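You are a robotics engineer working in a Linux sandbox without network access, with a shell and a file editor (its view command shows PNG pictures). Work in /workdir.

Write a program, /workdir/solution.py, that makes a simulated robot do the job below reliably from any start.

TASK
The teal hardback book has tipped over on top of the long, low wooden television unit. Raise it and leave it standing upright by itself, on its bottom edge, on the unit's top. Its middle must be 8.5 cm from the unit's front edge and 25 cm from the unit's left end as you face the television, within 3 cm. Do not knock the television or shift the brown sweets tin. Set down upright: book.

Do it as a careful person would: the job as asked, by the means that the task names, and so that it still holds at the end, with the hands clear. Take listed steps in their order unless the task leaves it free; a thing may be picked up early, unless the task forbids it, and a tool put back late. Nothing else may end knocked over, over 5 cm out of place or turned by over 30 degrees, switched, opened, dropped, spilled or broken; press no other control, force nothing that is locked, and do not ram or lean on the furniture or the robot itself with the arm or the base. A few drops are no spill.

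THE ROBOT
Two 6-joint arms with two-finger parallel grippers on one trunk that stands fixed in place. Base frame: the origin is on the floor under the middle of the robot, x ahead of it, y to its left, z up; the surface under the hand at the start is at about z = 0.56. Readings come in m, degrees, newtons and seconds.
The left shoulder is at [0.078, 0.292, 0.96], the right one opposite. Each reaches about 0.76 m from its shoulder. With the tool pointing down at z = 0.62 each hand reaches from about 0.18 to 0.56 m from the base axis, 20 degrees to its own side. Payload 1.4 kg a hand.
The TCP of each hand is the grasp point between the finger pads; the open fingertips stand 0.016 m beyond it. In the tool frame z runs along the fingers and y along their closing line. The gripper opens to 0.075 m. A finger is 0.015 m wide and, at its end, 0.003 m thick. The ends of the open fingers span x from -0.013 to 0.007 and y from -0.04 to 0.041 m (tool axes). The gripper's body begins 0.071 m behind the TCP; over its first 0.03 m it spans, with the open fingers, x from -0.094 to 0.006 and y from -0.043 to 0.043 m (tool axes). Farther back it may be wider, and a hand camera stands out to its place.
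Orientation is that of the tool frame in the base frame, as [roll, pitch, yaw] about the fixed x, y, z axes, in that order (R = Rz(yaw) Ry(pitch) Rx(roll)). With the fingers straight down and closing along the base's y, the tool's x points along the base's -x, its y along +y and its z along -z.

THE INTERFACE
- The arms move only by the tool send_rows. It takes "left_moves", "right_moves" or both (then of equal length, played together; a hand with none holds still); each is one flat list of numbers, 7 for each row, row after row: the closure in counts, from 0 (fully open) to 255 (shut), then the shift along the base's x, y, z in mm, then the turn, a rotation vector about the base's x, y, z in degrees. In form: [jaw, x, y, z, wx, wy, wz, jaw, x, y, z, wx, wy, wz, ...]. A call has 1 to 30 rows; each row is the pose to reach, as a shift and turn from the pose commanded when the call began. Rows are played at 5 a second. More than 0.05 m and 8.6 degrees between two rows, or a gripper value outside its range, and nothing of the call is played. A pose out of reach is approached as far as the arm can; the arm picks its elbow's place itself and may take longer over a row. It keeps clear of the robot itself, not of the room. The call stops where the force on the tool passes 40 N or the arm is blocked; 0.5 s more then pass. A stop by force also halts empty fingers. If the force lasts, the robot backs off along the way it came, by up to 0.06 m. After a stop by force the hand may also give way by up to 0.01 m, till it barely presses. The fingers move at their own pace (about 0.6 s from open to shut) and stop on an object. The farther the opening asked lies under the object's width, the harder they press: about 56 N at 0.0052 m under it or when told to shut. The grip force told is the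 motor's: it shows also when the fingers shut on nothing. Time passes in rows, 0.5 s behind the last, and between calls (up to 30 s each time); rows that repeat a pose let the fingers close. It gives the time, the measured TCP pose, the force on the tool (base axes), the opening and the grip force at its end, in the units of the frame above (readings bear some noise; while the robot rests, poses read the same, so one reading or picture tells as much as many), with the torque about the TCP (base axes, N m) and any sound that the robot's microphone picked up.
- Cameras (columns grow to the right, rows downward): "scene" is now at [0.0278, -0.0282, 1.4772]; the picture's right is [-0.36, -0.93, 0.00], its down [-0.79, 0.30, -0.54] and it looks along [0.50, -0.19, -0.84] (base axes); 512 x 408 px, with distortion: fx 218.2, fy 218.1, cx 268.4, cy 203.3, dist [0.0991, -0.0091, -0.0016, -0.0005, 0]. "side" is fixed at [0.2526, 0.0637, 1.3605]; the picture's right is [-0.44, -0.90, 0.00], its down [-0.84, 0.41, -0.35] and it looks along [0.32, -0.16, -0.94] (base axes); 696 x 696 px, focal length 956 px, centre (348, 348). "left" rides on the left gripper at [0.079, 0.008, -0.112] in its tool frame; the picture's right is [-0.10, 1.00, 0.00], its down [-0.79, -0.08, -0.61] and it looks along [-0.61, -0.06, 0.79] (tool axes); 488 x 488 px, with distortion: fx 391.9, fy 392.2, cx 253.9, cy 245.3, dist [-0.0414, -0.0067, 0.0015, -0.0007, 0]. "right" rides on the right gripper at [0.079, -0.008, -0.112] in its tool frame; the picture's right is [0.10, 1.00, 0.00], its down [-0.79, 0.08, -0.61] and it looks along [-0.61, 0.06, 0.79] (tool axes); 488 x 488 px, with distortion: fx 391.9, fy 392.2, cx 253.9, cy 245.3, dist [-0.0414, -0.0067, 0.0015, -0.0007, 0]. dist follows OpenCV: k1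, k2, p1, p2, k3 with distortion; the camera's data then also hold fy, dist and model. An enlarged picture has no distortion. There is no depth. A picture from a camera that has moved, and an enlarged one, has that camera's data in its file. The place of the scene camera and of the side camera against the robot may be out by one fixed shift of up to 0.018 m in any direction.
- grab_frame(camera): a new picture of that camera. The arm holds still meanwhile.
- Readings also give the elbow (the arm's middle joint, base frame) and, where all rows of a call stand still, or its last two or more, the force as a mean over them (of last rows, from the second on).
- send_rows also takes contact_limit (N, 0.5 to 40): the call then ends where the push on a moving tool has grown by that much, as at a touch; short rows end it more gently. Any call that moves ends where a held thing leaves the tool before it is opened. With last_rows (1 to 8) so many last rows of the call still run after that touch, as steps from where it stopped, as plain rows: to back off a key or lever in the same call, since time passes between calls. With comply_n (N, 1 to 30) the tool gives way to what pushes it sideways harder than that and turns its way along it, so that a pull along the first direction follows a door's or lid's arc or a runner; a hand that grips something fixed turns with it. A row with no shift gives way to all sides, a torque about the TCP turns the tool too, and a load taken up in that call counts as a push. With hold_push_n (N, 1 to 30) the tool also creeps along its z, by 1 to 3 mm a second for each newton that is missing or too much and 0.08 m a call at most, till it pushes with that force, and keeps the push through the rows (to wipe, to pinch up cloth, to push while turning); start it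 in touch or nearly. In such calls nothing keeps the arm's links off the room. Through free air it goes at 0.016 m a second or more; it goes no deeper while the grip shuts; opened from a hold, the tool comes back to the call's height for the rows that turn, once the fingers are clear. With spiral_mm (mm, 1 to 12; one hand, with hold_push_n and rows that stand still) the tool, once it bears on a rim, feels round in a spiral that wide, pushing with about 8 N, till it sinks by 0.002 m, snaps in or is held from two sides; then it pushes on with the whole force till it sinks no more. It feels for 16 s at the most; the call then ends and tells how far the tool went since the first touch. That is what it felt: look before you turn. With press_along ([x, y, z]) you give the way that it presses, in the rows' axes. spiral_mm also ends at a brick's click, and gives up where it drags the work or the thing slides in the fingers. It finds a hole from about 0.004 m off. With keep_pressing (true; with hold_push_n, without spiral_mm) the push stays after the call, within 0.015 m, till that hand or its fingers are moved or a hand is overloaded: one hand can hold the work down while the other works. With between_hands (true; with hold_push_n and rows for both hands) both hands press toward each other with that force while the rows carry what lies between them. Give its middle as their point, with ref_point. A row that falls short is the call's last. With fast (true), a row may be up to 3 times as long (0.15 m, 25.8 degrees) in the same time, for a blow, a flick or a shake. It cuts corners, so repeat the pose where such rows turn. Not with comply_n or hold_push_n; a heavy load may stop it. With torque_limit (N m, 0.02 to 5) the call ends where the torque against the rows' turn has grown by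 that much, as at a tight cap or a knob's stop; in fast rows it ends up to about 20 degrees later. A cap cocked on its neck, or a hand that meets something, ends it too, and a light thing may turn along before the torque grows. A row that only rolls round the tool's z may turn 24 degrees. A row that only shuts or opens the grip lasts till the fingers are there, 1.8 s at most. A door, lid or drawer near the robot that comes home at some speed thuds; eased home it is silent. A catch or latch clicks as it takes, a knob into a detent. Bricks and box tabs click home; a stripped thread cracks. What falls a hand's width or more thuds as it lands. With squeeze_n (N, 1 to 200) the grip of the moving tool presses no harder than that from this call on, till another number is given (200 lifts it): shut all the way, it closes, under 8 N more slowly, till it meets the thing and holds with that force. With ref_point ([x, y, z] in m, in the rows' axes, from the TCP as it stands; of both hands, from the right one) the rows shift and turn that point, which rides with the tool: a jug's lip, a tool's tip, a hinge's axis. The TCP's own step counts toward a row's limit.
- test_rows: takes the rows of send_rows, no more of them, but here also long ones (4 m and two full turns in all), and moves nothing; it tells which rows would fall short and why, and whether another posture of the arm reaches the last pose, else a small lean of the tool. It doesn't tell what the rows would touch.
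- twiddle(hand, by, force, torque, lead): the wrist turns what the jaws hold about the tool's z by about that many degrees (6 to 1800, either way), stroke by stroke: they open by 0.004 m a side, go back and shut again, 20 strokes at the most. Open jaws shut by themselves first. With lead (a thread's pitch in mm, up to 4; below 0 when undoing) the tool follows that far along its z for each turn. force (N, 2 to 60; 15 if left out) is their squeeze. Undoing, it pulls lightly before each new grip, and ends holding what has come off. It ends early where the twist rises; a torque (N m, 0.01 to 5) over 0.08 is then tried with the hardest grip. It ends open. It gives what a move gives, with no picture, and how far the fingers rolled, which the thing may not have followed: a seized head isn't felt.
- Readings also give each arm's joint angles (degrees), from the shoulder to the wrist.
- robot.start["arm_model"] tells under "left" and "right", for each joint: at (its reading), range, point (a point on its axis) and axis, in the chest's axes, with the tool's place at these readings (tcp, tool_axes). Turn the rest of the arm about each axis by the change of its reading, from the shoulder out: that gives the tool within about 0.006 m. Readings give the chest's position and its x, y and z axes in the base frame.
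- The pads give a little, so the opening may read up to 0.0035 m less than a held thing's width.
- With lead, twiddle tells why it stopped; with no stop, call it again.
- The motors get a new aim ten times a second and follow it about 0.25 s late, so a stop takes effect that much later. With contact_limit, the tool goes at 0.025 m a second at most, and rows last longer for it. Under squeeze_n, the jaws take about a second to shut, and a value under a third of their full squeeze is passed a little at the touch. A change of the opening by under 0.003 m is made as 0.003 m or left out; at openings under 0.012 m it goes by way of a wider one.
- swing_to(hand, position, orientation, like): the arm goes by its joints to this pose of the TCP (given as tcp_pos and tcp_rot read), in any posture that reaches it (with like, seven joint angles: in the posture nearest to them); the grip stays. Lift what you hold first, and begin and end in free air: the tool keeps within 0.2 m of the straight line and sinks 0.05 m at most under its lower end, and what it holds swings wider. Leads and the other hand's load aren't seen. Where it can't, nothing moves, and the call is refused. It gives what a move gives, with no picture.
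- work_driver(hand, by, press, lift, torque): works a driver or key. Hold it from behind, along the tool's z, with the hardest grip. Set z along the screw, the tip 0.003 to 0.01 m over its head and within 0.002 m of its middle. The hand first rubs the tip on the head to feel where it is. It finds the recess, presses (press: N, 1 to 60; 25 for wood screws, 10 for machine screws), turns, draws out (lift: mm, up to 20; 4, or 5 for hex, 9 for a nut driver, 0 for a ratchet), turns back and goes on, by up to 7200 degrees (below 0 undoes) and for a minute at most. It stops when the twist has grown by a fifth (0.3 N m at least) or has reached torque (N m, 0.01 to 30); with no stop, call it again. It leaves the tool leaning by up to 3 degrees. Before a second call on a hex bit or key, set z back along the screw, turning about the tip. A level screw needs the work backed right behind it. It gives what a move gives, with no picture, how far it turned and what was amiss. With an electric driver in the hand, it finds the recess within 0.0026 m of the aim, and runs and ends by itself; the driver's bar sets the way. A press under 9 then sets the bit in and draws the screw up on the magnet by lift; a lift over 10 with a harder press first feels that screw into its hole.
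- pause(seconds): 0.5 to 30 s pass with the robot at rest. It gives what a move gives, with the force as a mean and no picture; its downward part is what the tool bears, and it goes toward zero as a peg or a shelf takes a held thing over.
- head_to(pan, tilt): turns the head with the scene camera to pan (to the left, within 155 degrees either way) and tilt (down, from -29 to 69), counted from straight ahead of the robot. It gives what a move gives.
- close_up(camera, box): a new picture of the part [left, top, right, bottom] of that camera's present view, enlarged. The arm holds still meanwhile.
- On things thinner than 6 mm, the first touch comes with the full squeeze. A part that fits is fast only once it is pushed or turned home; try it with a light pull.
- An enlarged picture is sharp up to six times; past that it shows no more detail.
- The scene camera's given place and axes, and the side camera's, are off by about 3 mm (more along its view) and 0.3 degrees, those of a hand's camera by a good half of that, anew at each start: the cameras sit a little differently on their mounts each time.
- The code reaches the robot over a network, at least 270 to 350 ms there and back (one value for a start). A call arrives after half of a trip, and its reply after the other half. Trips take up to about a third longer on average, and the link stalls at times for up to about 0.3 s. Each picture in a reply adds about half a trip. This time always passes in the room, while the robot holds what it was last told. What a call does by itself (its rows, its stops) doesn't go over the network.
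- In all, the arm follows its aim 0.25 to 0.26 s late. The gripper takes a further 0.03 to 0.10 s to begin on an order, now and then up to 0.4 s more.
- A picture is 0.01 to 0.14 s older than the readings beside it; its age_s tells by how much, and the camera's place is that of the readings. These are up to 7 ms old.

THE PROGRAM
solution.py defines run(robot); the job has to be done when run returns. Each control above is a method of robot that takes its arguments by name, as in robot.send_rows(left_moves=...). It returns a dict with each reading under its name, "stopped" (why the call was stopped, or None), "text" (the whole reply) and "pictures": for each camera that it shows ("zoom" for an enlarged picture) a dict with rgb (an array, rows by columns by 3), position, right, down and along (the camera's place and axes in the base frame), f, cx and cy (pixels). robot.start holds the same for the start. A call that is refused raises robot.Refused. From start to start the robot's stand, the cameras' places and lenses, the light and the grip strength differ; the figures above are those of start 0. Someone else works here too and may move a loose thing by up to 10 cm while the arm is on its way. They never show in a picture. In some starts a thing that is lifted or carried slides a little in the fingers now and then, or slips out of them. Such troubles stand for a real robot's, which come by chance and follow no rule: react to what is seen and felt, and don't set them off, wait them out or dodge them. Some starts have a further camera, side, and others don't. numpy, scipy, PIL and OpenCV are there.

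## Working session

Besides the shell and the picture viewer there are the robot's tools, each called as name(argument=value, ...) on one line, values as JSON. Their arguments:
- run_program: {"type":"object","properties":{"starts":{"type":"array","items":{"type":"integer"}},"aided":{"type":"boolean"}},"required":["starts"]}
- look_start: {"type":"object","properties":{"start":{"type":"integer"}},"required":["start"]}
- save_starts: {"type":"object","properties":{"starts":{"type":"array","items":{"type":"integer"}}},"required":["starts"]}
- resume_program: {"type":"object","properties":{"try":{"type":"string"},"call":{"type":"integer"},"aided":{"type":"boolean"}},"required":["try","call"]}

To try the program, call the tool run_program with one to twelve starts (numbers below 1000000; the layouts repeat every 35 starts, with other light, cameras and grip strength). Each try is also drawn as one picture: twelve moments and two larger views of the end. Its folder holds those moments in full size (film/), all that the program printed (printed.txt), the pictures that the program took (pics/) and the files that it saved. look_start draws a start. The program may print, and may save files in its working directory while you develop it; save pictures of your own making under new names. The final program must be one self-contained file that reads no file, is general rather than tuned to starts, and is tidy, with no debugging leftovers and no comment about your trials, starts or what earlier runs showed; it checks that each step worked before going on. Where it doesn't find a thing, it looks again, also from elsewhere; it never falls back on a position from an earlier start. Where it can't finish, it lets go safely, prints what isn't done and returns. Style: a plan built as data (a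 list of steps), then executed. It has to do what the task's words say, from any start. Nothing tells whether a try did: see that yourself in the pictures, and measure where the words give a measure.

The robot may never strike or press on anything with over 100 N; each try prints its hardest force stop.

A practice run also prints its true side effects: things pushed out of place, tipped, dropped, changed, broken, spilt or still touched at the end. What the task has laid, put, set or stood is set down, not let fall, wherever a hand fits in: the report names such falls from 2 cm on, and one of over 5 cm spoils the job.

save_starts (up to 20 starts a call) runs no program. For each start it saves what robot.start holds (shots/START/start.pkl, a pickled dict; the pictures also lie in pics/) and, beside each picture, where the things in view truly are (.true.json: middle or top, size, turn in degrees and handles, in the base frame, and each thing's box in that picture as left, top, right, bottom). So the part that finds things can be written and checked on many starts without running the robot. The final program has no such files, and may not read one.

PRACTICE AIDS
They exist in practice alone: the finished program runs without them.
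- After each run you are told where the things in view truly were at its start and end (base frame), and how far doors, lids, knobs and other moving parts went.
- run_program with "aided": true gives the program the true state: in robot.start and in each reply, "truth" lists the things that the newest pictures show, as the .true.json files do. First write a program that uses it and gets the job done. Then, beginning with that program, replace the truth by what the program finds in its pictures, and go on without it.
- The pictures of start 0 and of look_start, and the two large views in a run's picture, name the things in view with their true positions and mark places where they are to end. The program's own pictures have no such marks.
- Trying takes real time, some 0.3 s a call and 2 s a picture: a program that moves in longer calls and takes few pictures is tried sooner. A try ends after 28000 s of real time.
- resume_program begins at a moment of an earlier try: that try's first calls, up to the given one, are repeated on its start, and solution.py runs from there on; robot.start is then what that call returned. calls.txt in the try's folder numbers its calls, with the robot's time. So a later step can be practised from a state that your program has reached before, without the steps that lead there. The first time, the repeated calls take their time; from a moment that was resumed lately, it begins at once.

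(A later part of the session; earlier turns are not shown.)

```bash
cd /workdir/dev; cat p6_job.py p9_debug.py; cat t26.py
```

```text
# ---------------------------------------------------------------- the steps

class Job:
    """The steps of the job, and what is known between them."""

    def __init__(self, robot):
        self.robot, self.head = robot, Head(robot)
        self.arms = {hand: Arm(robot, hand) for hand in ("left", "right")}
        self.room = self.book = self.arm = self.grasp = self.touch = self.slide = None
        self.twist = np.zeros(3)      # how far the working hand is truly turned from its reading
        self.in_hand = None           # the book in the tool's axes, while it is held

    def fold_arms(self):
        for arm in self.arms.values():
            arm.travel([FOLDED, RAISED])
            if not arm.is_parked():
                raise Trouble(f"the {arm.hand} arm didn't fold")

    def survey(self):
        """Find the book, the unit, the television and the tin, turning the head until they show."""
        reason = "no teal book is in view"
        for pan, tilt in ((0, 50), (-50, 50), (50, 50), (0, 65), (-100, 50), (100, 50)):
            self.head.turn_to(pan, tilt)
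            spot = self.head.teal_spot()
            if spot is None:
                continue
            self.head.aim_at(spot)
            try:
                return self.measure(spot)
            except Trouble as trouble:
                reason = trouble
        raise Trouble(reason)

    def measure(self, spot):
        picture, wide = BookPicture(self.head.enlarge(spot, NEAR)), self.head.enlarge(spot, WIDE)
        height, slack = (self.room.frame[2, 3], 0.004) if self.room else (TOP_HEIGHT, 0.012)
        book = find_book(picture, height, slack, self.book)
        if not picture.shows(book):
            raise Trouble("what is teal there doesn't look like the book on the unit")
        if self.room is None:
            frame, depth = find_unit(wide, lowest(book), book[:3, 3])
            self.room = Room(frame, depth, find_television(wide, frame), None)
        x, y, _ = self.room.local(book[:3, 3])
        sunk, ray = self.room.frame[2, 3] - lowest(book), book[:3, 3] - wide.position
        if x < 0 or not 0 < y < self.room.depth or abs(sunk) > 0.02:
            raise Trouble("the book isn't on the unit's top")
        self.book = nudged(book, sunk * ray / ray[2])
        self.room.tin = find_tin(BookPicture(wide), self.book, self.room.frame, self.room.depth)

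    def off_place(self):
        """How far the book's middle is from its place; infinite unless it stands on its bottom edge."""
        if angle(self.book[:3, 1], Z) > 4:
            return np.inf
        return np.linalg.norm(self.room.local(self.book[:3, 3])[:2] - PLACE)

    def placings(self, hands):
        return {hand: placing_costs(hand, self.room, self.head.view.position, holds()) for hand in hands}

    def choose_plan(self):
        """The steps that come next for the book as it lies now."""
        placings = self.placings(self.arms)
        self.grasp, self.twist = best_grasp(self.book, self.room, placings), np.zeros(3)
        if abs(self.book[2, 2]) > 0.9:
            self.slide = slide_for(self.book, self.room, placings, self.grasp.cost - 12 if self.grasp else WORST)
            stroke = None if self.slide is None else best_stroke(self.book, self.room, self.slide)
            if stroke:
                self.arm, self.touch = self.arms[stroke[0]], stroke[1]
                return SLIDE_OUT
        if self.grasp is None:
            raise Trouble("no finger gets behind the book, and it can't be slid to the edge")
        self.arm = self.arms[self.grasp.hand]
        return STAND_UP

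    def find_again(self, guess):
        """Find the book that rests on the top near this pose."""
        picture = BookPicture(self.head.enlarge(guess[:3, 3], NEAR))
        height = self.room.frame[2, 3]
        starts = [nudged(guess, shift) for shift in 0.02 * np.array([0 * X, X, -X, Y, -Y])]
        book = best_fit(picture, starts, lambda T: np.r_[resting(height, 0.002)(T), near(guess, 0.03, 5)(T)], 0.025)
        if not picture.shows(book, 0.45):
            raise Trouble("the book doesn't show by the fingers")
        self.book = book

    def go_to(self, q, pace=FREE):
        path = free_path(self.arm.hand, self.arm.goal, q, self.room, self.book)
        if path is None:
            raise Trouble("there is no free way for the hand")
        self.arm.travel(path, pace)

    def at_book(self, tool):
        """The reading at which the tool truly has this pose in the book's axes."""
        return nudged(self.book @ tool, spin=-self.twist)

    def check_unmoved(self):
        picture = BookPicture(self.head.enlarge(self.book[:3, 3], NEAR))
        if not picture.shows(self.book, 0.4):
            raise Trouble("the book is no longer where it was")

    def sight(self, shift, spin):
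        """Fit the book in the hand's camera, which tells where the hand truly is to within `shift` and `spin`."""
        tool = self.arm.tool
        photo = self.robot.grab_frame(camera=self.arm.hand)["pictures"][self.arm.hand]
        picture = BookPicture(View(photo, grey_gains(photo["rgb"][-110:])), hollows=1)
        believed = nudged(tool, spin=self.twist)
        truly = lambda seen: self.book @ inverse(seen) @ tool
        prior = lambda seen: near(believed, shift, spin)(truly(seen))
        seen = best_fit(picture, [tool @ inverse(believed) @ self.book], prior, 2.5 * shift)
        if picture.support(seen)[0] < 0.2:
            raise Trouble("the hand's camera doesn't see the book where it should be")
        offset, self.twist = gap(tool, truly(seen))
        self.head.shift = self.head.shift - offset
        self.book, self.room = nudged(self.book, -offset), self.room.shifted(-offset)

    def look_from(self, tool):
        """Go near this pose in the book's axes, and see there where the book and the hand are."""
        self.go_to(roomy_posture(self.arm.hand, self.book @ tool, self.room, self.book))
        self.check_unmoved()
        self.sight(0.015, 4)

    def touch_cover(self):
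        arm = self.arm
        self.look_from(self.touch @ pose(position=[0.04, 0, -0.11]))
        arm.grip(0)
        self.go_to(arm.reach(nudged(self.at_book(self.touch), 0.025 * Z)), LADEN)
        self.check_unmoved()
        arm.learn()
        arm.line(nudged(self.at_book(self.touch), -0.006 * Z))

    def draw_out(self):
        """Press the fingertips on the cover and draw the book along, as long as they have the top under them."""
        arm, way, start = self.arm, unit(self.slide), self.book[:3, 3]
        arm.point = TIP
        push = arm.within_means(DRAG * way - PRESS * Z)
        for share in (0.15, 0.4, 0.8):
            arm.line(arm.tool, LADEN, share * push * Z)
            if arm.tool[2, 3] < self.at_book(self.touch)[2, 3] - 0.025:
                raise Trouble("the fingertips have missed the cover")
        aim, moved = arm.tool, 0
        for _ in range(6):
            free = run_left(self.book, self.room, carry(arm.tool, TIP), way)
            stride = min(0.045, np.linalg.norm(self.slide) - moved, free)
            if stride < 0.005 or free < 0.012:
                break
            aim = nudged(aim, stride * way + (arm.tool[2, 3] - aim[2, 3]) * Z)
            arm.line(aim, LADEN, push)
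            self.find_again(nudged(self.book, 0.8 * stride * way))
            moved = (self.book[:3, 3] - start) @ way
        if moved < 0.005:
            raise Trouble("the book doesn't follow the fingertips")

    def size_up(self):
        """Go to where the hand's camera sees a cover, and choose the grasp anew; for a quite different one, look again."""
        side = np.sign((shoulder(self.arm.hand) - self.book[:3, 3]) @ self.book[:3, 2])
        outlook = lambda entry: nudged(backed_out(entry), [0.03 * entry[0, 0], 0.025, 0.06 * side])
        first = self.grasp.entry
        self.look_from(outlook(first))
        self.grasp = best_grasp(self.book, self.room, self.placings([self.arm.hand]))
        if self.grasp is None:
            raise Trouble("it lies out of this hand's reach")
        if apart(first, self.grasp.entry)[1] > 25:
            self.look_from(outlook(self.grasp.entry))

    def approach(self):
        """Go to just outside the book's edge, with a closer look on the way."""
        self.go_to(self.arm.reach(self.at_book(backed_out(self.grasp.entry, RUN_IN + 0.012))), LADEN)
        self.sight(0.005, 1.5)
        self.arm.line(self.at_book(backed_out(self.grasp.entry)))
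        self.arm.settle()

    def enter(self):
        self.check_unmoved()
        self.arm.line(self.at_book(self.grasp.entry))
        self.arm.settle(2)
        if apart(self.at_book(self.grasp.entry), self.arm.tool)[0] > 0.012:
            raise Trouble("the fingers didn't get round the book")

    def check_held(self):
        if not 0.8 < self.arm.width / (2 * HALF[2]) < 1.2:
            raise Trouble("the book isn't between the fingers")

    def take(self):
        """Shut lightly, tip the book on its far corner till it is square to the jaws, and only then grip hard."""
        arm, grasp = self.arm, self.grasp
        self.in_hand = inverse(nudged(grasp.held, spin=-self.twist @ self.book[:3, :3]))
        corners = carry(self.book, CORNERS)
        pivot = CORNERS[np.argmin(corners[:, 2] - 0.1 * np.linalg.norm(corners - arm.tool[:3, 3], axis=1))]
        square = self.book @ grasp.entry @ inverse(grasp.held)
        square = nudged(square, carry(self.book, pivot) - carry(square, pivot))
        square = nudged(square, max(self.room.frame[2, 3] - lowest(square), 0) * Z)
        arm.point = self.in_hand[:3, 3]
        arm.trail = []
        arm.grip(0, LIGHT)
        arm.line(square @ inverse(self.in_hand), force=WEIGHT / 2 * Z)
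        arm.grip(0)
        self.check_held()

    def watch(self, height_slack=np.inf):
        """Find the held book with the head's camera; this also follows any slide in the fingers."""
        self.check_held()
        guess = self.arm.tool @ self.in_hand
        picture = BookPicture(self.head.enlarge(guess[:3, 3], NEAR))
        prior = lambda T: np.r_[near(guess, 0.015, 8)(T), resting(self.room.frame[2, 3], height_slack)(T)]
        starts = [self.arm.tool @ pose(turn(swing * Y), aside * Y) @ self.in_hand
                  for swing in (0, 25, -25) for aside in (0, 0.02, -0.02)]
        book = best_fit(picture, starts, prior, 0.025)
        if not picture.shows(book, 0.45):
            raise Trouble("the book doesn't show in the hand")
        self.book, self.in_hand = book, inverse(self.arm.tool) @ book
        self.arm.point = self.in_hand[:3, 3]

    def lift(self):
        """Raise the book straight up till it is clear of the top and the tin."""
        for _ in range(4):
            self.watch()
            room_under = lambda rise: clearance(self.room.solids(), carry(self.book, BOOK_SKIN) + rise * Z).min()
            if room_under(0) > 0.012:
                return
            rise = next(rise for rise in np.arange(0, 0.2, 0.004) if room_under(rise) > 0.024)
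            self.arm.line(nudged(self.arm.tool, rise * Z), force=WEIGHT * Z)
            self.arm.settle(1)
        raise Trouble("the book doesn't come clear of the top")

    def over_place(self, height):
        return nudged(leaning(placed(self.room, self.grasp.yaw, self.grasp.lean), self.grasp.lean), height * Z)

    def carry_over(self):
        """Turn the book upright on the way to its place."""
        arm, grasp = self.arm, self.grasp
        (cost,), (grasp.yaw,), (grasp.lean,) = placing_costs(arm.hand, self.room, self.head.view.position,
                                                             inverse(self.in_hand)[None])
        if not np.isfinite(cost):
            raise Trouble("the book's place is out of reach with this hold")
        path = carrying_path(arm.hand, arm.goal, arm.reach(self.over_place(HOVER) @ inverse(self.in_hand)),
                             self.room, self.in_hand)
        if path is None:
            raise Trouble("there is no free way for the book")
        arm.travel(path, LADEN)

    def steer(self, book, shift, spin, times):
        """Look and correct till the held book has this pose."""
        for _ in range(times):
            self.watch()
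            off = apart(self.book, book)
            if off[0] < shift and off[1] < spin:
                return True
            self.arm.learn()
            self.arm.line(book @ inverse(self.in_hand))
        return False

    def land(self, tool):
        """Lower the book till the top bears it; tell the shift to its place, or as near as the arm can right it."""
        arm, grasp = self.arm, self.grasp
        arm.line(tool)
        arm.line(nudged(tool, -0.003 * Z), force=0 * Z)
        if arm.tool[2, 3] < tool[2, 3] - 0.022:
            raise Trouble("the book doesn't come down on the top")
        self.watch(height_slack=0.002)
        upright = on_its_foot(self.book, grasp.lean, self.room.frame[2, 3])
        last = pose(arm.tool[:3, :3], (upright @ inverse(self.in_hand))[:3, 3])
        nearer = np.outer(np.linspace(0, -0.02, 11), outward(arm.hand, last))
        shifts = gap(upright, placed(self.room, grasp.yaw, grasp.lean))[0] + nearer
        return max(shifts, key=lambda shift: min(joints_for(arm.hand, nudged(last, shift))[1], 2))

    def set_down(self):
        """Set the book on its bottom edge, and again if it lands off its place."""
        arm = self.arm
        self.steer(self.over_place(HOVER), 0.006, 2, 4)
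        tool = self.over_place(0) @ inverse(self.in_hand)
        tool = nudged(tool, SLACK * outward(arm.hand, tool))
        miss = self.land(tool)
        for _ in range(2):
            raised = np.array([nudged(tool, HOVER * Z), nudged(tool, HOVER * Z + miss)])
            if np.linalg.norm(miss) < 0.008 or joints_for(arm.hand, raised)[1].min() < 0:
                break
            arm.line(raised[0], force=WEIGHT * Z)
            arm.line(raised[1])
            tool = nudged(tool, miss)
            miss = self.land(tool)
        arm.trim = np.zeros(6)

    def let_go(self):
        """Loosen the jaws to a cage, guide the book upright on its bottom edge, and open."""
        arm, lean = self.arm, self.grasp.lean
        upright = on_its_foot(self.book, lean, self.room.frame[2, 3])
        held = inverse(self.book) @ arm.tool
        skews = np.linspace(0, lean, 9)
        tools = [pose(arm.tool[:3, :3], (leaning(upright, lean - skew) @ held)[:3, 3]) for skew in skews]
        arm.follow(arm.reach(tools), GENTLE, openings=cage(held, skews))
        arm.settle(1)
        for _ in range(4):
            self.find_again(upright)
            righted = nudged(arm.tool, 2 * HALF[1] * (Z - self.book[:3, 1]) * [0.9, 0.9, 0])
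            if angle(self.book[:3, 1], Z) < 2.5 or joints_for(arm.hand, righted)[1] < 0:
                break
            arm.learn()
            arm.line(righted)
        if angle(self.book[:3, 1], Z) > 5:
            raise Trouble("the book doesn't come upright")
        arm.grip(OPENING)
        self.in_hand = None

    def withdraw(self):
        arm = self.arm
        if not arm.is_parked():
            back = 0.05 * Z if arm.opening == 0 else -RUN_IN * arm.tool[:3, 2]
            arm.trim = np.zeros(6)
            arm.line(arm.tool, force=0 * Z)
            arm.line(nudged(arm.tool, back), LADEN)
            self.go_to(RAISED)
        arm.grip(OPENING)
        self.arm = None

    def break_off(self):
        """After a step has failed: lay a book that is still held back where it was taken, let go and withdraw."""
        if self.in_hand is not None:
            with suppress(Trouble):
                self.arm.retrace()
            self.arm.force, self.in_hand = np.zeros(3), None
            self.arm.grip(OPENING)
        if self.arm is not None:
            self.withdraw()


TRIES = 10
BEGIN = [("fold the arms out of the view", Job.fold_arms)]
LOOK = [("find the book and the furniture", Job.survey)]
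SLIDE_OUT = [("put the fingertips on the cover", Job.touch_cover),
             ("draw the book over the front edge", Job.draw_out),
             ("withdraw the hand", Job.withdraw)]
STAND_UP = [("look at the book from close by", Job.size_up),
            ("bring the hand to the book", Job.approach),
            ("put the fingers round the book", Job.enter),
            ("take hold of the book", Job.take),
            ("lift the book", Job.lift),
            ("carry the book over its place", Job.carry_over),
            ("set the book down", Job.set_down),
            ("let go of the book", Job.let_go),
            ("withdraw the hand", Job.withdraw)]


def execute(job, plan):
    """Run the plan's steps in turn; at the first that fails, say why and get the hand clear."""
    for name, step in plan:
        try:
            step(job)
        except (Trouble, job.robot.Refused) as trouble:
            print(f"Could not {name}: {trouble}.")
            job.break_off()
            return False
    return True


def run(robot):
    job = Job(robot)
    try:
        execute(job, BEGIN)
        for tries_left in range(TRIES, -1, -1):
            if not execute(job, LOOK):
                break
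            if job.off_place() < 0.7 * TOLERANCE:
                print(f"The book stands upright, {100 * job.off_place():.1f} cm from its place.")
                return
            if tries_left:
                execute(job, job.choose_plan())
    except (Trouble, robot.Refused) as trouble:
        print(f"Could not go on: {trouble}.")
    print("Not done: the book is not known to stand upright at its place.")


# ================================================================ development only
import pickle, time, warnings
warnings.simplefilter("ignore")
np.set_printoptions(precision=1, suppress=True, linewidth=200)
_LOG = []
_TRACE = []
_print = print
def _say(*a): _TRACE.append(" ".join(map(str, a)))
def print(*a): _print(*a); _say("PRINT", *a)
_state = {"job": None, "step": "", "truth": None}
def _rel(job, T):
    if job.room is None or T is None: return ""
    b = inverse(job.room.frame) @ T
    return "c%s up%s yaw%.0f low%.1f" % (b[:3, 3] * 1000, np.degrees(np.arcsin(np.clip(b[2, :3], -1, 1))), np.degrees(np.arctan2(b[1, 0], b[0, 0])), lowest(b) * 1000)
def _tr():
    t = _state["truth"] or {}
    b, n = t.get("book"), t.get("sweets tin")
    return (" TRUE %s yaw%s tilt%s z%s" % (b["centre"], b.get("yaw"), b.get("tilt"), b.get("foot_top_z")) if b else "") + (" tin %s" % n["centre"] if n else "")
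class _Spy:
    def __init__(self, robot): self._r = robot; self.start = robot.start; self.Refused = robot.Refused; self.n = 0
    def __getattr__(self, name):
        f = getattr(self._r, name)
        def g(**kw):
            r = f(**kw); self.n += 1; _state["reply"] = r
            if r.get("truth"): _state["truth"] = {t["name"]: t for t in r["truth"]}
            if r.get("stopped") or "short" in r.get("text", ""): _say("   !! call", self.n, name, r.get("stopped"), "|", r["text"][:300].replace("\n", " "))
            for k in r:
                if "sound" in k: _say("   !! sound", self.n, r[k])
            for cam, pic in (r.get("pictures") or {}).items():
                job = _state["job"]
                _LOG.append(dict(tag="%d %s" % (self.n, _state["step"]), cam=cam, pic=pic, n=self.n, truth=_state["truth"], shift=job.head.shift.copy() if job else 0, gains=job.head.gains if job else None, tool=job.arm.tool if job and job.arm else None))
            return r
        return g
_shows = BookPicture.shows
_support = BookPicture.support
def _sup(self, book):
    s = _support(self, book); _state["support"] = np.round(s, 2).tolist()
    if _LOG: _LOG[-1]["fit"] = book
    return s
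BookPicture.support = _sup
def _wrap(cls, name, after):
    f = getattr(cls, name)
    def g(self, *a, **k):
        try: return f(self, *a, **k)
        finally: after(self)
    setattr(cls, name, g)
def _moved(arm):
    s, w = gap(chain(arm.hand, arm.goal)[0][0], arm.tool)
    _say("     #%d %s q%s e%s mm%s deg%.1f w%.1f F%s R%s" % (arm.robot.n, arm.hand[0], arm.q, arm.q - arm.goal, s * 1000, np.linalg.norm(w), arm.width * 1000, arm.force, np.round(_state["reply"][arm.hand + "_contact_force"]).astype(int)))
_wrap(Arm, "follow", _moved); _wrap(Arm, "grip", _moved)
for _n in ("watch", "measure", "check_unmoved", "find_again"):
    _wrap(Job, _n, lambda job, _n=_n: _say("   #%d %s %s sup%s%s" % (job.robot.n, _n, _rel(job, job.book), _state.get("support"), _tr()) + (" held %s %s" % (inverse(job.in_hand)[:3, 3] * 1000, turn_of(inverse(job.grasp.held) @ inverse(job.in_hand))) if job.in_hand is not None else "")))
_wrap(Job, "sight", lambda job: _say("   #%d sight shift%s twist%s sup%s" % (job.robot.n, job.head.shift * 1000, job.twist, _state.get("support"))))
def _step(name, f):
    def g(job, *a):
        _state.update(job=job, step=f.__name__); t0 = time.process_time(); _say("*", name, "(call %d)" % job.robot.n)
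        if f.__name__ == "size_up": _say("   first choice cost%.1f lean%.0f" % (job.grasp.cost, job.grasp.lean))
        try: return f(job, *a)
        finally:
            if f.__name__ == "survey" and job.room: _say("   room", job.room.frame[:3, 3] * 1000, "depth %.3f" % job.room.depth, "tv", job.room.screen * 1000, "tin", None if job.room.tin is None else job.room.tin.ravel() * 1000)
            if f.__name__ == "touch_cover": _say("   stroke", job.arm.hand, job.touch[:3, 3] * 1000, "z", (job.book @ job.touch)[:3, 2] @ job.room.frame[:3, :3] * 100, "shift", job.slide @ job.room.frame[:3, :3] * 1000)
            if f.__name__ in ("size_up", "carry_over") and job.grasp:
                G = job.grasp; z = G.held[:3, 2]
                _say("   grasp %s at%s slant%.0f way%.0f skew%s depth%.0f yaw%.0f lean%.0f cost%.1f" % (G.hand, G.held[:3, 3] * 1000, np.degrees(np.arctan2(z[0], -z[1])), G.held[2, 1], turn_of(inverse(G.held) @ G.entry), (HALF[1] - carry(G.held, TIP)[1]) * 1000, G.yaw, G.lean, G.cost))
    return g
for _P in (BEGIN, LOOK, SLIDE_OUT, STAND_UP): _P[:] = [(name, _step(name, f), *rest) for name, f, *rest in _P]
_run = run
def run(robot):
    try: _run(_Spy(robot))
    finally:
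        for l in _LOG:
            l["pic"] = dict(l["pic"]); l["pic"]["rgb"] = cv2.imencode(".png", np.ascontiguousarray(l["pic"]["rgb"]))[1]
        pickle.dump(_LOG, open("log.pkl", "wb")); open("trace.txt", "w").write("\n".join(_TRACE) + "\n")
from t24 import *
np.set_printoptions(precision=0)
for name,hand,room,l in cases(sys.argv[1]):
    ns={}; src=open('/workdir/runs/'+name+'/solution.py').read().split('# =========')[0]; exec(src,ns)
    room=ns['Room'](room.frame,room.depth,room.screen,room.tin)
    T=open('/workdir/runs/'+name+'/trace.txt').read(); after=T[T.index('carry the book over its place (call %d)'%l['n']):].split('\n')
    g=[x for x in after if x.startswith('   grasp')][0]; yaw,lean=map(float,re.search(r'yaw(\S+) lean(\S+)',g).groups())
    res=[x for x in after[:8] if 'watch' in x or 'PRINT' in x]
    res=' '.join(x[40:100] if 'PRINT' in x else x[x.index('held'):] for x in res[:1]+[x for x in res[1:] if 'PRINT' in x])
    tool,book=l['tool'],l['fit']; in_hand=inverse(tool)@book; held=inverse(in_hand)
    start=joints_for(hand,tool)[0]; end=joints_for(hand,nudged(leaning(placed(room,yaw,lean),lean),HOVER*Z)@held)[0]
    path=ns['carrying_path'](hand,start,end,room,in_hand)
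    if path is None: continue
    B=chain(hand,path)[0]@in_hand
    pads=carry(held,PADS); pads=pads[(np.abs(pads)<HALF)[:,:2].all(1)]; c=pads.mean(0); r=np.linalg.norm((pads-c)[:,:2],axis=1).mean()
    tq=7*np.cross(c,B[:,2,:3])[:,2]
    print(name,hand[0],re.search(r'way\S+',g).group(0),'c',c[:2]*1000,'r%.1f'%(r*1000),'tq',tq[::3]*100,'max/r %.0f'%(np.abs(tq).max()/r),'ztop%.0f'%(1000*(B[:,2,3].max()-room.frame[2,3])),res,flush=True)
```

```bash
cd /workdir/dev; cat t24.py; echo ------; cat t20.py; echo -----; cat t7.py; echo ----; cat lib.py; echo ----; cat res.py; echo; cat sub.py
```

```text
from lib import *
import re, lib
oldns=dict(lib.__dict__); exec(open('old/p3_arm.py').read(),oldns)
num=lambda s: np.array([float(x) for x in s.split()])
def cases(pat):
  for d in sorted(glob.glob('/workdir/runs/%s_*'%pat)):
    try: T=open(d+'/trace.txt').read().split('\n'); L=pickle.load(open(d+'/log.pkl','rb'))
    except Exception: continue
    s=int(d.split('start')[1])%35; O,U=kin.unit_frame(s)
    for i,line in enumerate(T):
        m=re.match(r'\* carry.*call (\d+)',line)
        if not m: continue
        l=[l for l in L if l['n']==int(m.group(1))]
        if not l or 'fit' not in l[0]: continue
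        l=l[0]; r=[x for x in T[:i] if x.startswith('   room')][-1]
        tv=num(re.search(r'tv \[(.*?)\]',r).group(1))/1000; tin=num(re.search(r'tin \[(.*?)\]',r).group(1)).reshape(2,2)/1000
        c=num(re.search(r' c\[(.*?)\]',T[i-1]).group(1))/1000
        room=Room(pose(U,l['fit'][:3,3]-U@c),.424,tv,tin)
        hand=re.search(r'grasp (\w+)',[x for x in T[:i] if x.startswith('   grasp')][-1]).group(1)
        yield d.split('/')[-1],hand,room,l
if __name__=='__main__':
  for name,hand,room,l in cases(sys.argv[1]):
    tool,book=l['tool'],l['fit']; in_hand=inverse(tool)@book
    eye=np.array(l['pic']['position'])+l['shift']
    (cost,),(yaw,),(lean,)=placing_costs(hand,room,eye,inverse(in_hand)[None])
    start=joints_for(hand,tool)[0]; end=joints_for(hand,nudged(leaning(placed(room,yaw,lean),lean),HOVER*Z)@inverse(in_hand))[0]
    out=[]
    for f in (oldns['carrying_path'],carrying_path):
        t=time.time(); path=f(hand,start,end,room,in_hand); t=time.time()-t
        if path is None: out.append('NONE'); continue
        skin=carry_all(chain(hand,path)[0]@in_hand,BOOK_SKIN); mid=room.local(skin.mean(1))*1000
        out.append('len%4.0f dq%4.0f step%3.0f y%4.0f..%3.0f high%3.0f top%3.0f tin%3.0f tv%3.0f %.1fs'%(np.linalg.norm(np.diff(mid,axis=0),axis=1).sum(),np.linalg.norm(np.diff(path,axis=0),axis=1).sum(),np.abs(np.diff(path,axis=0)).max(),mid[:,1].min(),mid[:,1].max(),1000*(skin[...,2].min(1).max()-room.frame[2,3]),1000*distance(room.solids()[0],skin[2:-2]).min(),1000*distance(room.solids()[2],skin[2:-2]).min(),1000*clearance(room.shunned(),skin).min(),t))
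    print(name,hand[0],yaw,lean,' | '.join(out),flush=True)
------
exec(open('lib.py').read())
for s in map(int,sys.argv[1:]):
    room,book=true_room(s); away=unit((book[:3,3]-shoulder('left')))
    for d in (0,.02,.035):
        r=room.shifted(d*away); b=nudged(book,d*away); g=best_grasp(b,r,placings_for(r),300)
        print('%2d'%s,room.local(shoulder('left'))[:2],d,g and describe(g,b,r),flush=True)
-----
exec(open('lib.py').read())
th=np.radians(13.8); w=np.array([np.cos(th),0,-np.sin(th)]); h=np.array([0,-1.,0])
def plan(b,room,P):
    g=best_grasp(b,room,P); sh=slide_for(b,room,P,g.cost-12 if g else WORST); st=None if sh is None else best_stroke(b,room,sh)
    out=describe(g,b,room) if g else 'None'
    if sh is not None:
        b2=nudged(b,sh); out=out[-9:]+' SLIDE %s %s -> %s'%(sh@room.frame[:3,:3],st and (st[0],(carry(st[1],TIP)[:2]*1000).round().tolist()),describe(best_grasp(b2,room,P),b2,room))
    return out
if __name__=='__main__':
  for s in map(int,sys.argv[1:]):
    room,book=true_room(s); t0=time.time(); P=placings_for(room)
    for name,b in (('init',book),('back',room.frame@pose(turn(-3*Z)@np.c_[w,h,np.cross(w,h)],[.2045,.1847,.035])),('flat',flat(room,.225,.16)),('drop',flat(room,.253,.023,18))):
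        r=plan(b,room,P)
        print('%2d'%s,name,'%4.1fs'%(time.time()-t0),r,flush=True); t0=time.time()
----
import glob,pickle,time,sys,warnings
warnings.simplefilter('ignore')
exec(''.join(open(f).read() for f in sorted(glob.glob('/workdir/dev/p[0-8]_*.py'))))
import kin
np.set_printoptions(precision=3,suppress=True,linewidth=220)
th=np.radians(18.5); _w=np.array([np.cos(th),0,-np.sin(th)]); _h=np.array([0,-1.,0]); BK=pose(np.c_[_w,_h,np.cross(_w,_h)],[.164,.111,.04])
def true_room(s):
    O,U=kin.unit_frame(s); F=pose(U,O-.01*U[:,1])
    return Room(F,.42,np.array([.395,.195]),np.array([[.03,.115],[.135,.195]])),F@BK
def describe(g,book,room):
    z=g.held[:3,2]; sk=turn_of(inverse(g.held)@g.entry)
    return f"{g.hand[0]} x{g.held[0,3]*1000:4.0f} slant{np.degrees(np.arctan2(z[0],-z[1])):4.0f} way{g.held[2,1]:3.0f} skew{sk[0]:4.0f}{sk[2]:4.0f} depth{1000*(HALF[1]-carry(g.held,TIP)[1]):3.0f} hc{hold_cost(g.held):3.0f} room{jaw_room(g.entry[None],book,room)[1][0]*1000:3.0f} pick{min(joints_for(g.hand,book@g.entry)[1],joints_for(g.hand,book@backed_out(g.entry))[1]):3.0f} yaw{g.yaw:4.0f} lean{g.lean:3.0f} place{joints_for(g.hand,letting_go(placed(room,g.yaw,g.lean),g.lean,g.held))[1]:3.0f} cost{g.cost:5.1f}"
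def load(run):
    L=pickle.load(open(glob.glob(f'/workdir/runs/{run}*/log.pkl')[0],'rb'))
    for l in L: l['pic']['rgb']=cv2.imdecode(l['pic']['rgb'],1)
    return L
def view_of(l):
    return View(l['pic'],grey_gains(l['pic']['rgb'][-110:])) if l['cam'] in('left','right') else View(l['pic'],l['gains'],l['shift'])
WAYS=holds()
EYE=np.array([.03,0,1.48])
def placings_for(room): return {h:placing_costs(h,room,EYE,WAYS) for h in('left','right')}
def flat(room,x,y,yaw=0,up=-1):
    return room.frame@pose(turn(yaw*Z)@(turn(180*X) if up<0 else turn(180*Z)),[x,y,HALF[2]])
----
"""true end error from the last TRUE entry of each trace"""
import sys,glob,re,numpy as np,kin
for pat in sys.argv[1:]:
  for d in sorted(glob.glob(f'/workdir/runs/{pat}*'),key=lambda d:(d.split('_')[0],int(d.split('start')[1]))):
    s=int(d.split('start')[1]); t=open(d+'/trace.txt').read()
    m=re.findall(r'TRUE \[(.*?)\] yaw\S+ tilt(\S+)',t)
    O,U=kin.unit_frame(s%35)
    e=((np.array(m[-1][0].split(','),float)-O)@U)[:2]-[.25,.085] if m else np.zeros(2)
    print(s,s%35,'err',np.round(e*1000),'%.0f'%(1000*np.linalg.norm(e)),'tilt',m and m[-1][1],'|',' / '.join(x[:110] for x in re.findall(r'PRINT (.*)',t)),'|',re.findall(r'grasp (\w).*lean(\S+) cost(\S+)',t)[-1:])

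def sub(f,a,b):
    s=open(f).read(); assert s.count(a)==1,(f,a,s.count(a)); open(f,'w').write(s.replace(a,b))
```

```bash
cd /workdir/dev; cat p1_vision.py p2_room.py
```

```text
# ---------------------------------------------------------------- pictures

class View:
    """A picture without distortion and colour cast, and the camera that took it."""

    def __init__(self, picture, gains, shift=0):
        self.position = np.array(picture["position"], float) + shift
        self.axes = np.array([picture["right"], picture["down"], picture["along"]], float)
        self.f, self.centre = picture["f"], np.array([picture["cx"], picture["cy"]], float)
        rgb = np.ascontiguousarray(picture["rgb"])
        if "dist" in picture:
            K = np.array([[self.f, 0, self.centre[0]], [0, self.f, self.centre[1]], [0, 0, 1]])
            rgb = cv2.undistort(rgb, K, np.array(picture["dist"], float))
        self.rgb = rgb.astype(np.float32) * np.float32(gains)
        self.smooth = cv2.GaussianBlur(self.rgb, (0, 0), 0.9)
        self.r, self.g, self.b = np.log(self.smooth + 6).transpose(2, 0, 1)

    def project(self, points):
        local = (np.asarray(points) - self.position) @ self.axes.T
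        return self.centre + self.f * local[..., :2] / np.maximum(local[..., 2:], 0.01)

    def rays(self, pixels):
        flat = (np.asarray(pixels, float) - self.centre) / self.f
        return np.concatenate([flat, np.ones_like(flat[..., :1])], -1) @ self.axes

    def at_height(self, pixels, z):
        rays = self.rays(pixels)
        return self.position + rays * (z - self.position[2]) / np.minimum(rays[..., 2:], -0.05)

    def sample(self, image, points):
        """The picture's values where the points show; nan outside it."""
        uv = self.project(points).astype(np.float32)
        return cv2.remap(image.astype(np.float32), uv[..., 0], uv[..., 1], cv2.INTER_LINEAR,
                         borderMode=cv2.BORDER_CONSTANT, borderValue=(np.nan,) * 4)

    def teal(self):
        ramp = lambda value, low, high: np.clip((value - low) / (high - low), 0, 1)
        return (ramp(np.minimum(self.g, self.b + 0.05) - self.r, 0.05, 0.27)
                * ramp(self.b - self.g, 0.32, 0.16))

    def wood(self):
        return (self.r - self.b > 0.24) & (self.r - self.g > 0.06)

    def blue(self):
        return (self.b - self.g > 0.3) & (self.b - self.r > 0.7)


def grey_gains(rgb):
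    """Colour gains that make the commonest nearly grey shade in the picture grey."""
    small = cv2.blur(np.ascontiguousarray(rgb).astype(np.float32), (5, 5))[::3, ::3].reshape(-1, 3)
    small = np.log(small[(small.min(1) > 18) & (small.max(1) < 245)])
    tint = small[:, [0, 2]] - small[:, [1]]
    cast = np.zeros(2)
    for reach in (0.25, 0.15, 0.1, 0.07):
        near = np.linalg.norm(tint - cast, axis=1) < reach
        if near.sum() > 30:
            cast = np.median(tint[near], axis=0)
    return np.exp([-cast[0], 0, -cast[1]])


def blobs(mask, least):
    """The mask's connected parts of at least so many pixels, the largest first."""
    count, labels, stats, _ = cv2.connectedComponentsWithStats(mask.astype(np.uint8))
    order = 1 + np.argsort(-stats[1:, cv2.CC_STAT_AREA])
    return [labels == i for i in order if stats[i, cv2.CC_STAT_AREA] >= least]


def pixels_of(mask):
    return np.argwhere(mask)[:, ::-1].astype(float)


def outline(score, mask, most):
    """Points on the mask's outer border, where the score passes a half, and their outward normals."""
    borders, _ = cv2.findContours(mask.astype(np.uint8), cv2.RETR_EXTERNAL, cv2.CHAIN_APPROX_NONE)
    points = np.concatenate(borders)[:, 0]
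    height, width = mask.shape
    points = points[(points > 2).all(1) & (points < [width - 3, height - 3]).all(1)]
    points = points[::len(points) // most + 1]
    soft = cv2.GaussianBlur(score.astype(np.float32), (0, 0), 1.2)
    slope = np.stack(np.gradient(soft)[::-1], -1)[points[:, 1], points[:, 0]]
    steep = np.linalg.norm(slope, axis=1)
    points, normals = points[steep > 0.04], -slope[steep > 0.04] / steep[steep > 0.04, None]
    return points + 0.5 * normals, normals


# ---------------------------------------------------------------- finding the book

def teal_edges(eye):
    """Where teal ends on the book, seen from the eye (book's axes): (end, end, a teal point)."""
    w, h, t = HALF
    hinge = ROUND - w
    sides = [(np.array([hinge, h]), np.array([w, h]), np.array([0, 1.])),
             (np.array([hinge, -h]), np.array([w, -h]), np.array([0, -1.])),
             (np.array([w, -h]), np.array([w, h]), np.array([1., 0]))]
    edges = []

    def add(a, b, z, inward):
        edges.append([[*a, z], [*b, z], np.array([*(a + b) / 2, z]) + 0.002 * np.array(inward)])

    for s in (1, -1):
        cover_seen = s * eye[2] > t
        for a, b, out in sides:
            side_seen = (eye[:2] - a) @ out > 0
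            if cover_seen and side_seen:
                add(a, b, s * (t - BOARD), (0, 0, s))
            elif cover_seen:
                add(a, b, s * t, (*-out, 0))
            elif side_seen:
                add(a, b, s * t, (0, 0, -s))
                add(a - SQUARE * out, b - SQUARE * out, s * (t - BOARD), (0, 0, s))
    arc = np.array([[hinge + 0.01, t], [hinge, t], [-w, 0.35 * t], [-w, -0.35 * t], [hinge, -t], [hinge + 0.01, -t]])
    facets = [(a, b, unit([b[1] - a[1], a[0] - b[0]])) for a, b in zip(arc, arc[1:])]
    seen = [(eye[[0, 2]] - a) @ out > 0 for a, _, out in facets]
    for i in range(4):
        if seen[i] != seen[i + 1]:
            x, z = arc[i + 1]
            inside = arc[i] if seen[i] else arc[i + 2]
            edges.append([[x, -h, z], [x, h, z], [inside[0], 0, inside[1]]])
    for (a, b, out), facet_seen in zip(facets[1:4], seen[1:4]):
        for s in (1, -1):
            if facet_seen or s * eye[1] > h:
                middle = (a + b) / 2
                inside = [middle[0], s * (h - 0.002), middle[1]] if facet_seen else [middle[0] + 0.002, s * h, middle[1]]
                edges.append([[a[0], s * h, a[1]], [b[0], s * h, b[1]], inside])
    return np.array(edges)


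class BookPicture:
    """The teal outline in one view, to which the book's pose is fitted.

    Hollows in the outline count by `hollows` only, as printing and fingers make some of them.
    """

    def __init__(self, view, hollows=0.4):
        self.view = view
        score = view.teal()
        by_screen = cv2.dilate(view.blue().astype(np.uint8), np.ones((9, 9), np.uint8)) > 0
        self.parts = [part for part in blobs(score > 0.5, 25) if by_screen[part].mean() < 0.6]
        self.mask = np.any([np.zeros(score.shape, bool), *self.parts], axis=0)
        self.dark_wood = view.wood() & (view.g < np.median(view.g[view.wood()]) + 0.2)
        if self.parts:
            self.points, self.normals = outline(score, self.mask, 420)
            hull = cv2.convexHull(pixels_of(self.mask).astype(np.int32))
            self.weight = np.array([1 if cv2.pointPolygonTest(hull, point, True) < 2.5 else hollows
                                    for point in self.points.tolist()])

    def lines(self, book, edges):
        a, b, inside = self.view.project(carry(book, edges)).transpose(1, 0, 2)
        length = np.linalg.norm(b - a, axis=1) + 1e-6
        along = (b - a) / length[:, None]
        out = along[:, ::-1] * [1, -1]
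        out *= np.where(((inside - a) * out).sum(1) > 0, -1, 1)[:, None]
        return a, along, length, out

    def match(self, book):
        """For each outline point the nearest edge that faces its way, and how far off it is."""
        edges = teal_edges(carry(inverse(book), self.view.position))
        a, along, length, out = self.lines(book, edges)
        offset = self.points[:, None] - a
        run = (offset * along).sum(2)
        distance = np.hypot((offset * out).sum(2), run - np.clip(run, 0, length))
        distance[self.normals @ out.T < 0.7] = 1e3
        return edges, distance.argmin(1), distance.min(1)

    def misfit(self, book, edges, nearest):
        a, along, length, out = (part[nearest] for part in self.lines(book, edges))
        run = ((self.points - a) * along).sum(1)
        return np.stack([((self.points - a) * out).sum(1), 0.5 * (run - np.clip(run, 0, length))])

    def fit(self, guess, prior, reach):
        """Fit the pose, starting with matches up to `reach` metres off; prior(pose) gives more residuals."""
        book = guess
        scale = max(reach * self.view.f / np.linalg.norm(guess[:3, 3] - self.view.position), 1.5)
        steps = np.diag([1e-4] * 3 + [0.02] * 3)
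        for scale in [*np.geomspace(scale, 1.2, 14), 1.2, 1.2, 1.2]:
            edges, nearest, distance = self.match(book)
            weight = 0.5 * self.weight / scale / (1 + (distance / scale) ** 2)

            def residuals(T):
                return np.concatenate([(self.misfit(T, edges, nearest) * weight).ravel(), prior(T)])

            now = residuals(book)
            J = np.array([residuals(nudged(book, s[:3], s[3:])) - now for s in steps]).T
            damping = np.diag(np.diag(steps) / np.repeat([0.05, 15], 3)) ** 2
            change = -steps @ np.linalg.solve(J.T @ J + damping, J.T @ now)
            book = nudged(book, change[:3], change[3:])
        return book

    def silhouette(self, book):
        mask = np.zeros(self.mask.shape, np.uint8)
        corners = np.clip(self.view.project(carry(book, CORNERS)), -5000, 5000)
        cv2.fillConvexPoly(mask, cv2.convexHull(np.round(corners).astype(np.int32)), 1)
        return mask

    def cost(self, book):
        """Grows with the outline's distance from the model, and where the model hides wood that shows."""
        inside = cv2.erode(self.silhouette(book), np.ones((7, 7), np.uint8)) > 0
        return (0.25 * self.weight ** 2 @ np.log1p(np.minimum(self.match(book)[2], 12) ** 2)
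                + 300 * (inside & self.dark_wood).sum() / self.mask.sum())

    def support(self, book):
        """The share of the outline on the model's edges, and of the teal inside the model."""
        inside = cv2.dilate(self.silhouette(book), np.ones((5, 5), np.uint8)) > 0
        return np.average(self.match(book)[2] < 2, weights=self.weight ** 2), (inside & self.mask).sum() / self.mask.sum()

    def shows(self, book, share=0.6):
        """Whether the teal is a book of this pose, of whose outline at least that share is in plain view."""
        return bool(self.parts) and np.all(np.array(self.support(book)) > [share, 0.93])


def near(guess, shift, spin):
    """A prior that keeps a pose near the guess."""
    def prior(T):
        moved, turned = gap(guess, T)
        return np.concatenate([moved / shift, turned / spin])
    return prior


def lowest(book):
    return carry(book, CORNERS)[:, 2].min()


def resting(height, slack):
    """A prior that keeps the book's lowest corner on the top."""
    return lambda T: np.array([(lowest(T) - height) / slack])


def starting_poses(picture, height):
    """Rough poses of a book that rests on the top where the teal shows: lying, propped or standing."""
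    spot = pixels_of(blobs(picture.mask, 1)[0]).mean(0)
    stances = [turn(lean * Y) for lean in (0, 20, -20)] + [turn(90 * X), turn(90 * Y)]
    for stance, yaw in itertools.product(stances, range(0, 180, 20)):
        rotation = turn(yaw * Z) @ stance
        yield pose(rotation, picture.view.at_height(spot, height - lowest(pose(rotation))))


def best_fit(picture, starts, prior, reach):
    """The best fit from these starts, then from round about it: the covers' thin edges leave false fits close by."""
    if not picture.parts:
        raise Trouble("nothing teal is in view")

    def best(guesses, reach):
        return min((picture.fit(guess, prior, reach) for guess in guesses),
                   key=lambda T: picture.cost(T) + (prior(T) ** 2).sum())

    book = best(starts, reach)
    return best([book] + [nudged(book, spin=4 * sign * axis) for sign in (1, -1) for axis in book[:3, :3].T], 0.006)


def markings(view, book):
    """How plainly the cover that shows has the hinge's groove by the spine, and whether it is printed."""
    side = np.sign(carry(inverse(book), view.position)[2])
    x, y = np.meshgrid(np.arange(-74, 75) / 1000, np.linspace(-0.1, 0.1, 60))
    points = carry(book, np.stack([x, y, np.full_like(x, side * HALF[2])], -1))
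    shade, teal = np.nan_to_num(view.sample(view.g, points)), view.sample(view.teal(), points) > 0.5
    groove = np.minimum(shade[:, :14], shade[:, 8:22]) - shade[:, 4:18]
    return np.median(groove, axis=0).max(), np.mean(~teal & (shade > np.median(shade) + 0.25)) > 0.02


def find_book(picture, height, slack, before=None):
    """The pose of the book that rests on the top.

    Its outline is nearly the same four ways round.  Which way it is follows from the pose that
    it had before, if it has turned but little, or else from the groove and the front's printing.
    """
    prior = resting(height, slack)
    book = best_fit(picture, starting_poses(picture, height), prior, 0.05)
    twins = [book @ pose(turn(180 * axis)) for axis in (0 * Z, Z, X, Y)]
    alike = [twin for twin in twins if before is not None and apart(twin, before)[1] < 30]
    if alike:
        return best_fit(picture, alike, prior, 0.012)
    book = max((best_fit(picture, [twin], prior, 0.012) for twin in twins[:2]), key=lambda T: markings(picture.view, T)[0])
    front_shows = carry(inverse(book), picture.view.position)[2] > 0
    return book if markings(picture.view, book)[1] == front_shows else book @ pose(turn(180 * X))


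# ---------------------------------------------------------------- finding the furniture

def densest(values, width):
    """The middle of the window of this width that holds most values, and which values those are."""
    if len(values) == 0:
        return 0.0, np.zeros(0, bool)
    ordered = np.sort(values)
    first = np.argmax(np.searchsorted(ordered, ordered + width) - np.arange(len(ordered)))
    inside = (values >= ordered[first]) & (values < ordered[first] + width)
    return values[inside].mean(), inside


def find_unit(view, height, spot):
    """The unit's frame and depth, from its outline against the walls and the seam at its front edge."""
    tint = cv2.GaussianBlur(view.r - view.b, (0, 0), 1.2)
    wood = view.wood() & (view.g < np.percentile(view.g, 75))
    parts = blobs(cv2.morphologyEx(wood.astype(np.uint8), cv2.MORPH_OPEN, np.ones((3, 3))), 1500)
    if not parts:
        raise Trouble("no wooden top is in view")
    pixels, normals = outline(wood, np.any(parts, axis=0), 4000)
    beyond = np.clip(np.round(pixels + 5 * normals).astype(int), 0, np.array(wood.shape[::-1]) - 1)
    against_wall = np.abs(tint[beyond[:, 1], beyond[:, 0]]) < 0.2
    pixels, normals = pixels[against_wall], normals[against_wall]
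    points = view.at_height(pixels, height)[:, :2] - spot[:2]
    tangents = view.at_height(pixels + normals[:, ::-1] * [1, -1], height)[:, :2] - spot[:2] - points
    normals = tangents[:, ::-1] * [1, -1] / np.linalg.norm(tangents, axis=1)[:, None]
    eye = view.position[:2] - spot[:2]

    def side(out, among):
        chosen = points[among & (normals @ out > 0.8) & (points @ out > 0)]
        offset, inside = densest(chosen @ out, 0.006)
        return offset, chosen[inside]

    def sides(yaw):
        along, inward = turn(yaw * Z)[:2, :2].T
        back, on_back = side(inward, True)
        end, on_end = side(-along, np.abs(points @ inward - back + 0.15) < 0.16)
        return (end, on_end, back, on_back), np.sqrt(len(on_end) * len(on_back)) * (eye @ inward < 0)

    yaw = max(np.arange(0, 360, 0.5), key=lambda yaw: sides(yaw)[1])
    end, on_end, back, on_back = sides(yaw)[0]
    if min(len(on_end), len(on_back)) < 30 or np.linalg.norm(on_end[:, None] - on_back, axis=2).min() > 0.04:
        raise Trouble("the corner of the unit's left end and back edge doesn't show")
    frame = pose(turn(yaw * Z), [*spot[:2], height]) @ pose(position=[-end, back, 0])

    xs, ys = np.meshgrid(np.arange(0.01, 0.5, 0.002), np.arange(-0.7, -0.25, 0.001))
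    best = (0, None)
    for slant in np.arange(-2, 2.1, 0.25):
        tilted = frame @ pose(turn(slant * Z))
        grid = carry(tilted, np.stack([xs, ys, 0 * xs], -1))
        shade, wooden = view.sample(view.g, grid), view.sample(wood, grid) > 0.5
        seam = np.minimum(np.roll(shade, 5, 0), np.roll(shade, -5, 0)) - shade
        seam = np.where(np.roll(wooden, 5, 0) & np.roll(wooden, -5, 0), np.clip(np.nan_to_num(seam), 0, 0.3), 0).sum(1)
        if seam.max() > best[0]:
            best = (seam.max(), carry(tilted, [0.2, ys[seam.argmax(), 0], 0]), slant)
    if best[0] < 7:
        raise Trouble("the unit's front edge doesn't show")
    frame = frame @ pose(turn(best[2] / 2 * Z))
    end = np.median(carry(inverse(frame), np.c_[on_end + spot[:2], np.full(len(on_end), height)])[:, 0])
    depth = -carry(inverse(frame), best[1])[1]
    return frame @ pose(position=[end, -depth, 0]), depth


def find_television(view, frame):
    """The lower left corner of the television's screen, in the unit's frame."""
    parts = blobs(view.blue(), 150)
    if not parts:
        raise Trouble("the television isn't in view")
    pixels = pixels_of(np.any(parts, axis=0))
    front = np.percentile(carry(inverse(frame), view.at_height(pixels, frame[2, 3] + SCREEN_FOOT))[:, 1], 0.3)
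    eye, rays = carry(inverse(frame), view.position), view.rays(pixels) @ frame[:3, :3]
    rays = rays[rays[:, 1] > 0.05]
    return np.array([np.percentile(eye[0] + rays[:, 0] * (front - eye[1]) / rays[:, 1], 0.3), front])


def find_tin(picture, book, frame, depth):
    """Two corners of a box round the tin, in the unit's frame: its red lid shows, or else the book hides it."""
    view, cell = picture.view, 0.002
    xs, ys = np.meshgrid(np.arange(-0.04, 0.5, cell), np.arange(-0.04, depth, cell))
    grid = carry(frame, np.stack([xs, ys, np.full_like(xs, TIN[2])], -1))
    redness = view.r - view.g
    red = view.sample(redness, grid) > 1.5 * np.median(redness[view.wood()]) + 0.12
    if red.sum() < 10:
        return None
    bare = ~(view.sample(picture.silhouette(book), grid) > 0.5)
    score = cv2.blur(np.where(red, 40.0, -1.0 * bare), tuple(np.round(TIN[:2] / cell).astype(int)))
    best = score > score.max() - 0.01
    return np.percentile(np.c_[xs[best], ys[best]], [0, 100], axis=0) + np.outer([-1, 1], TIN[:2] / 2 + 0.004)
```

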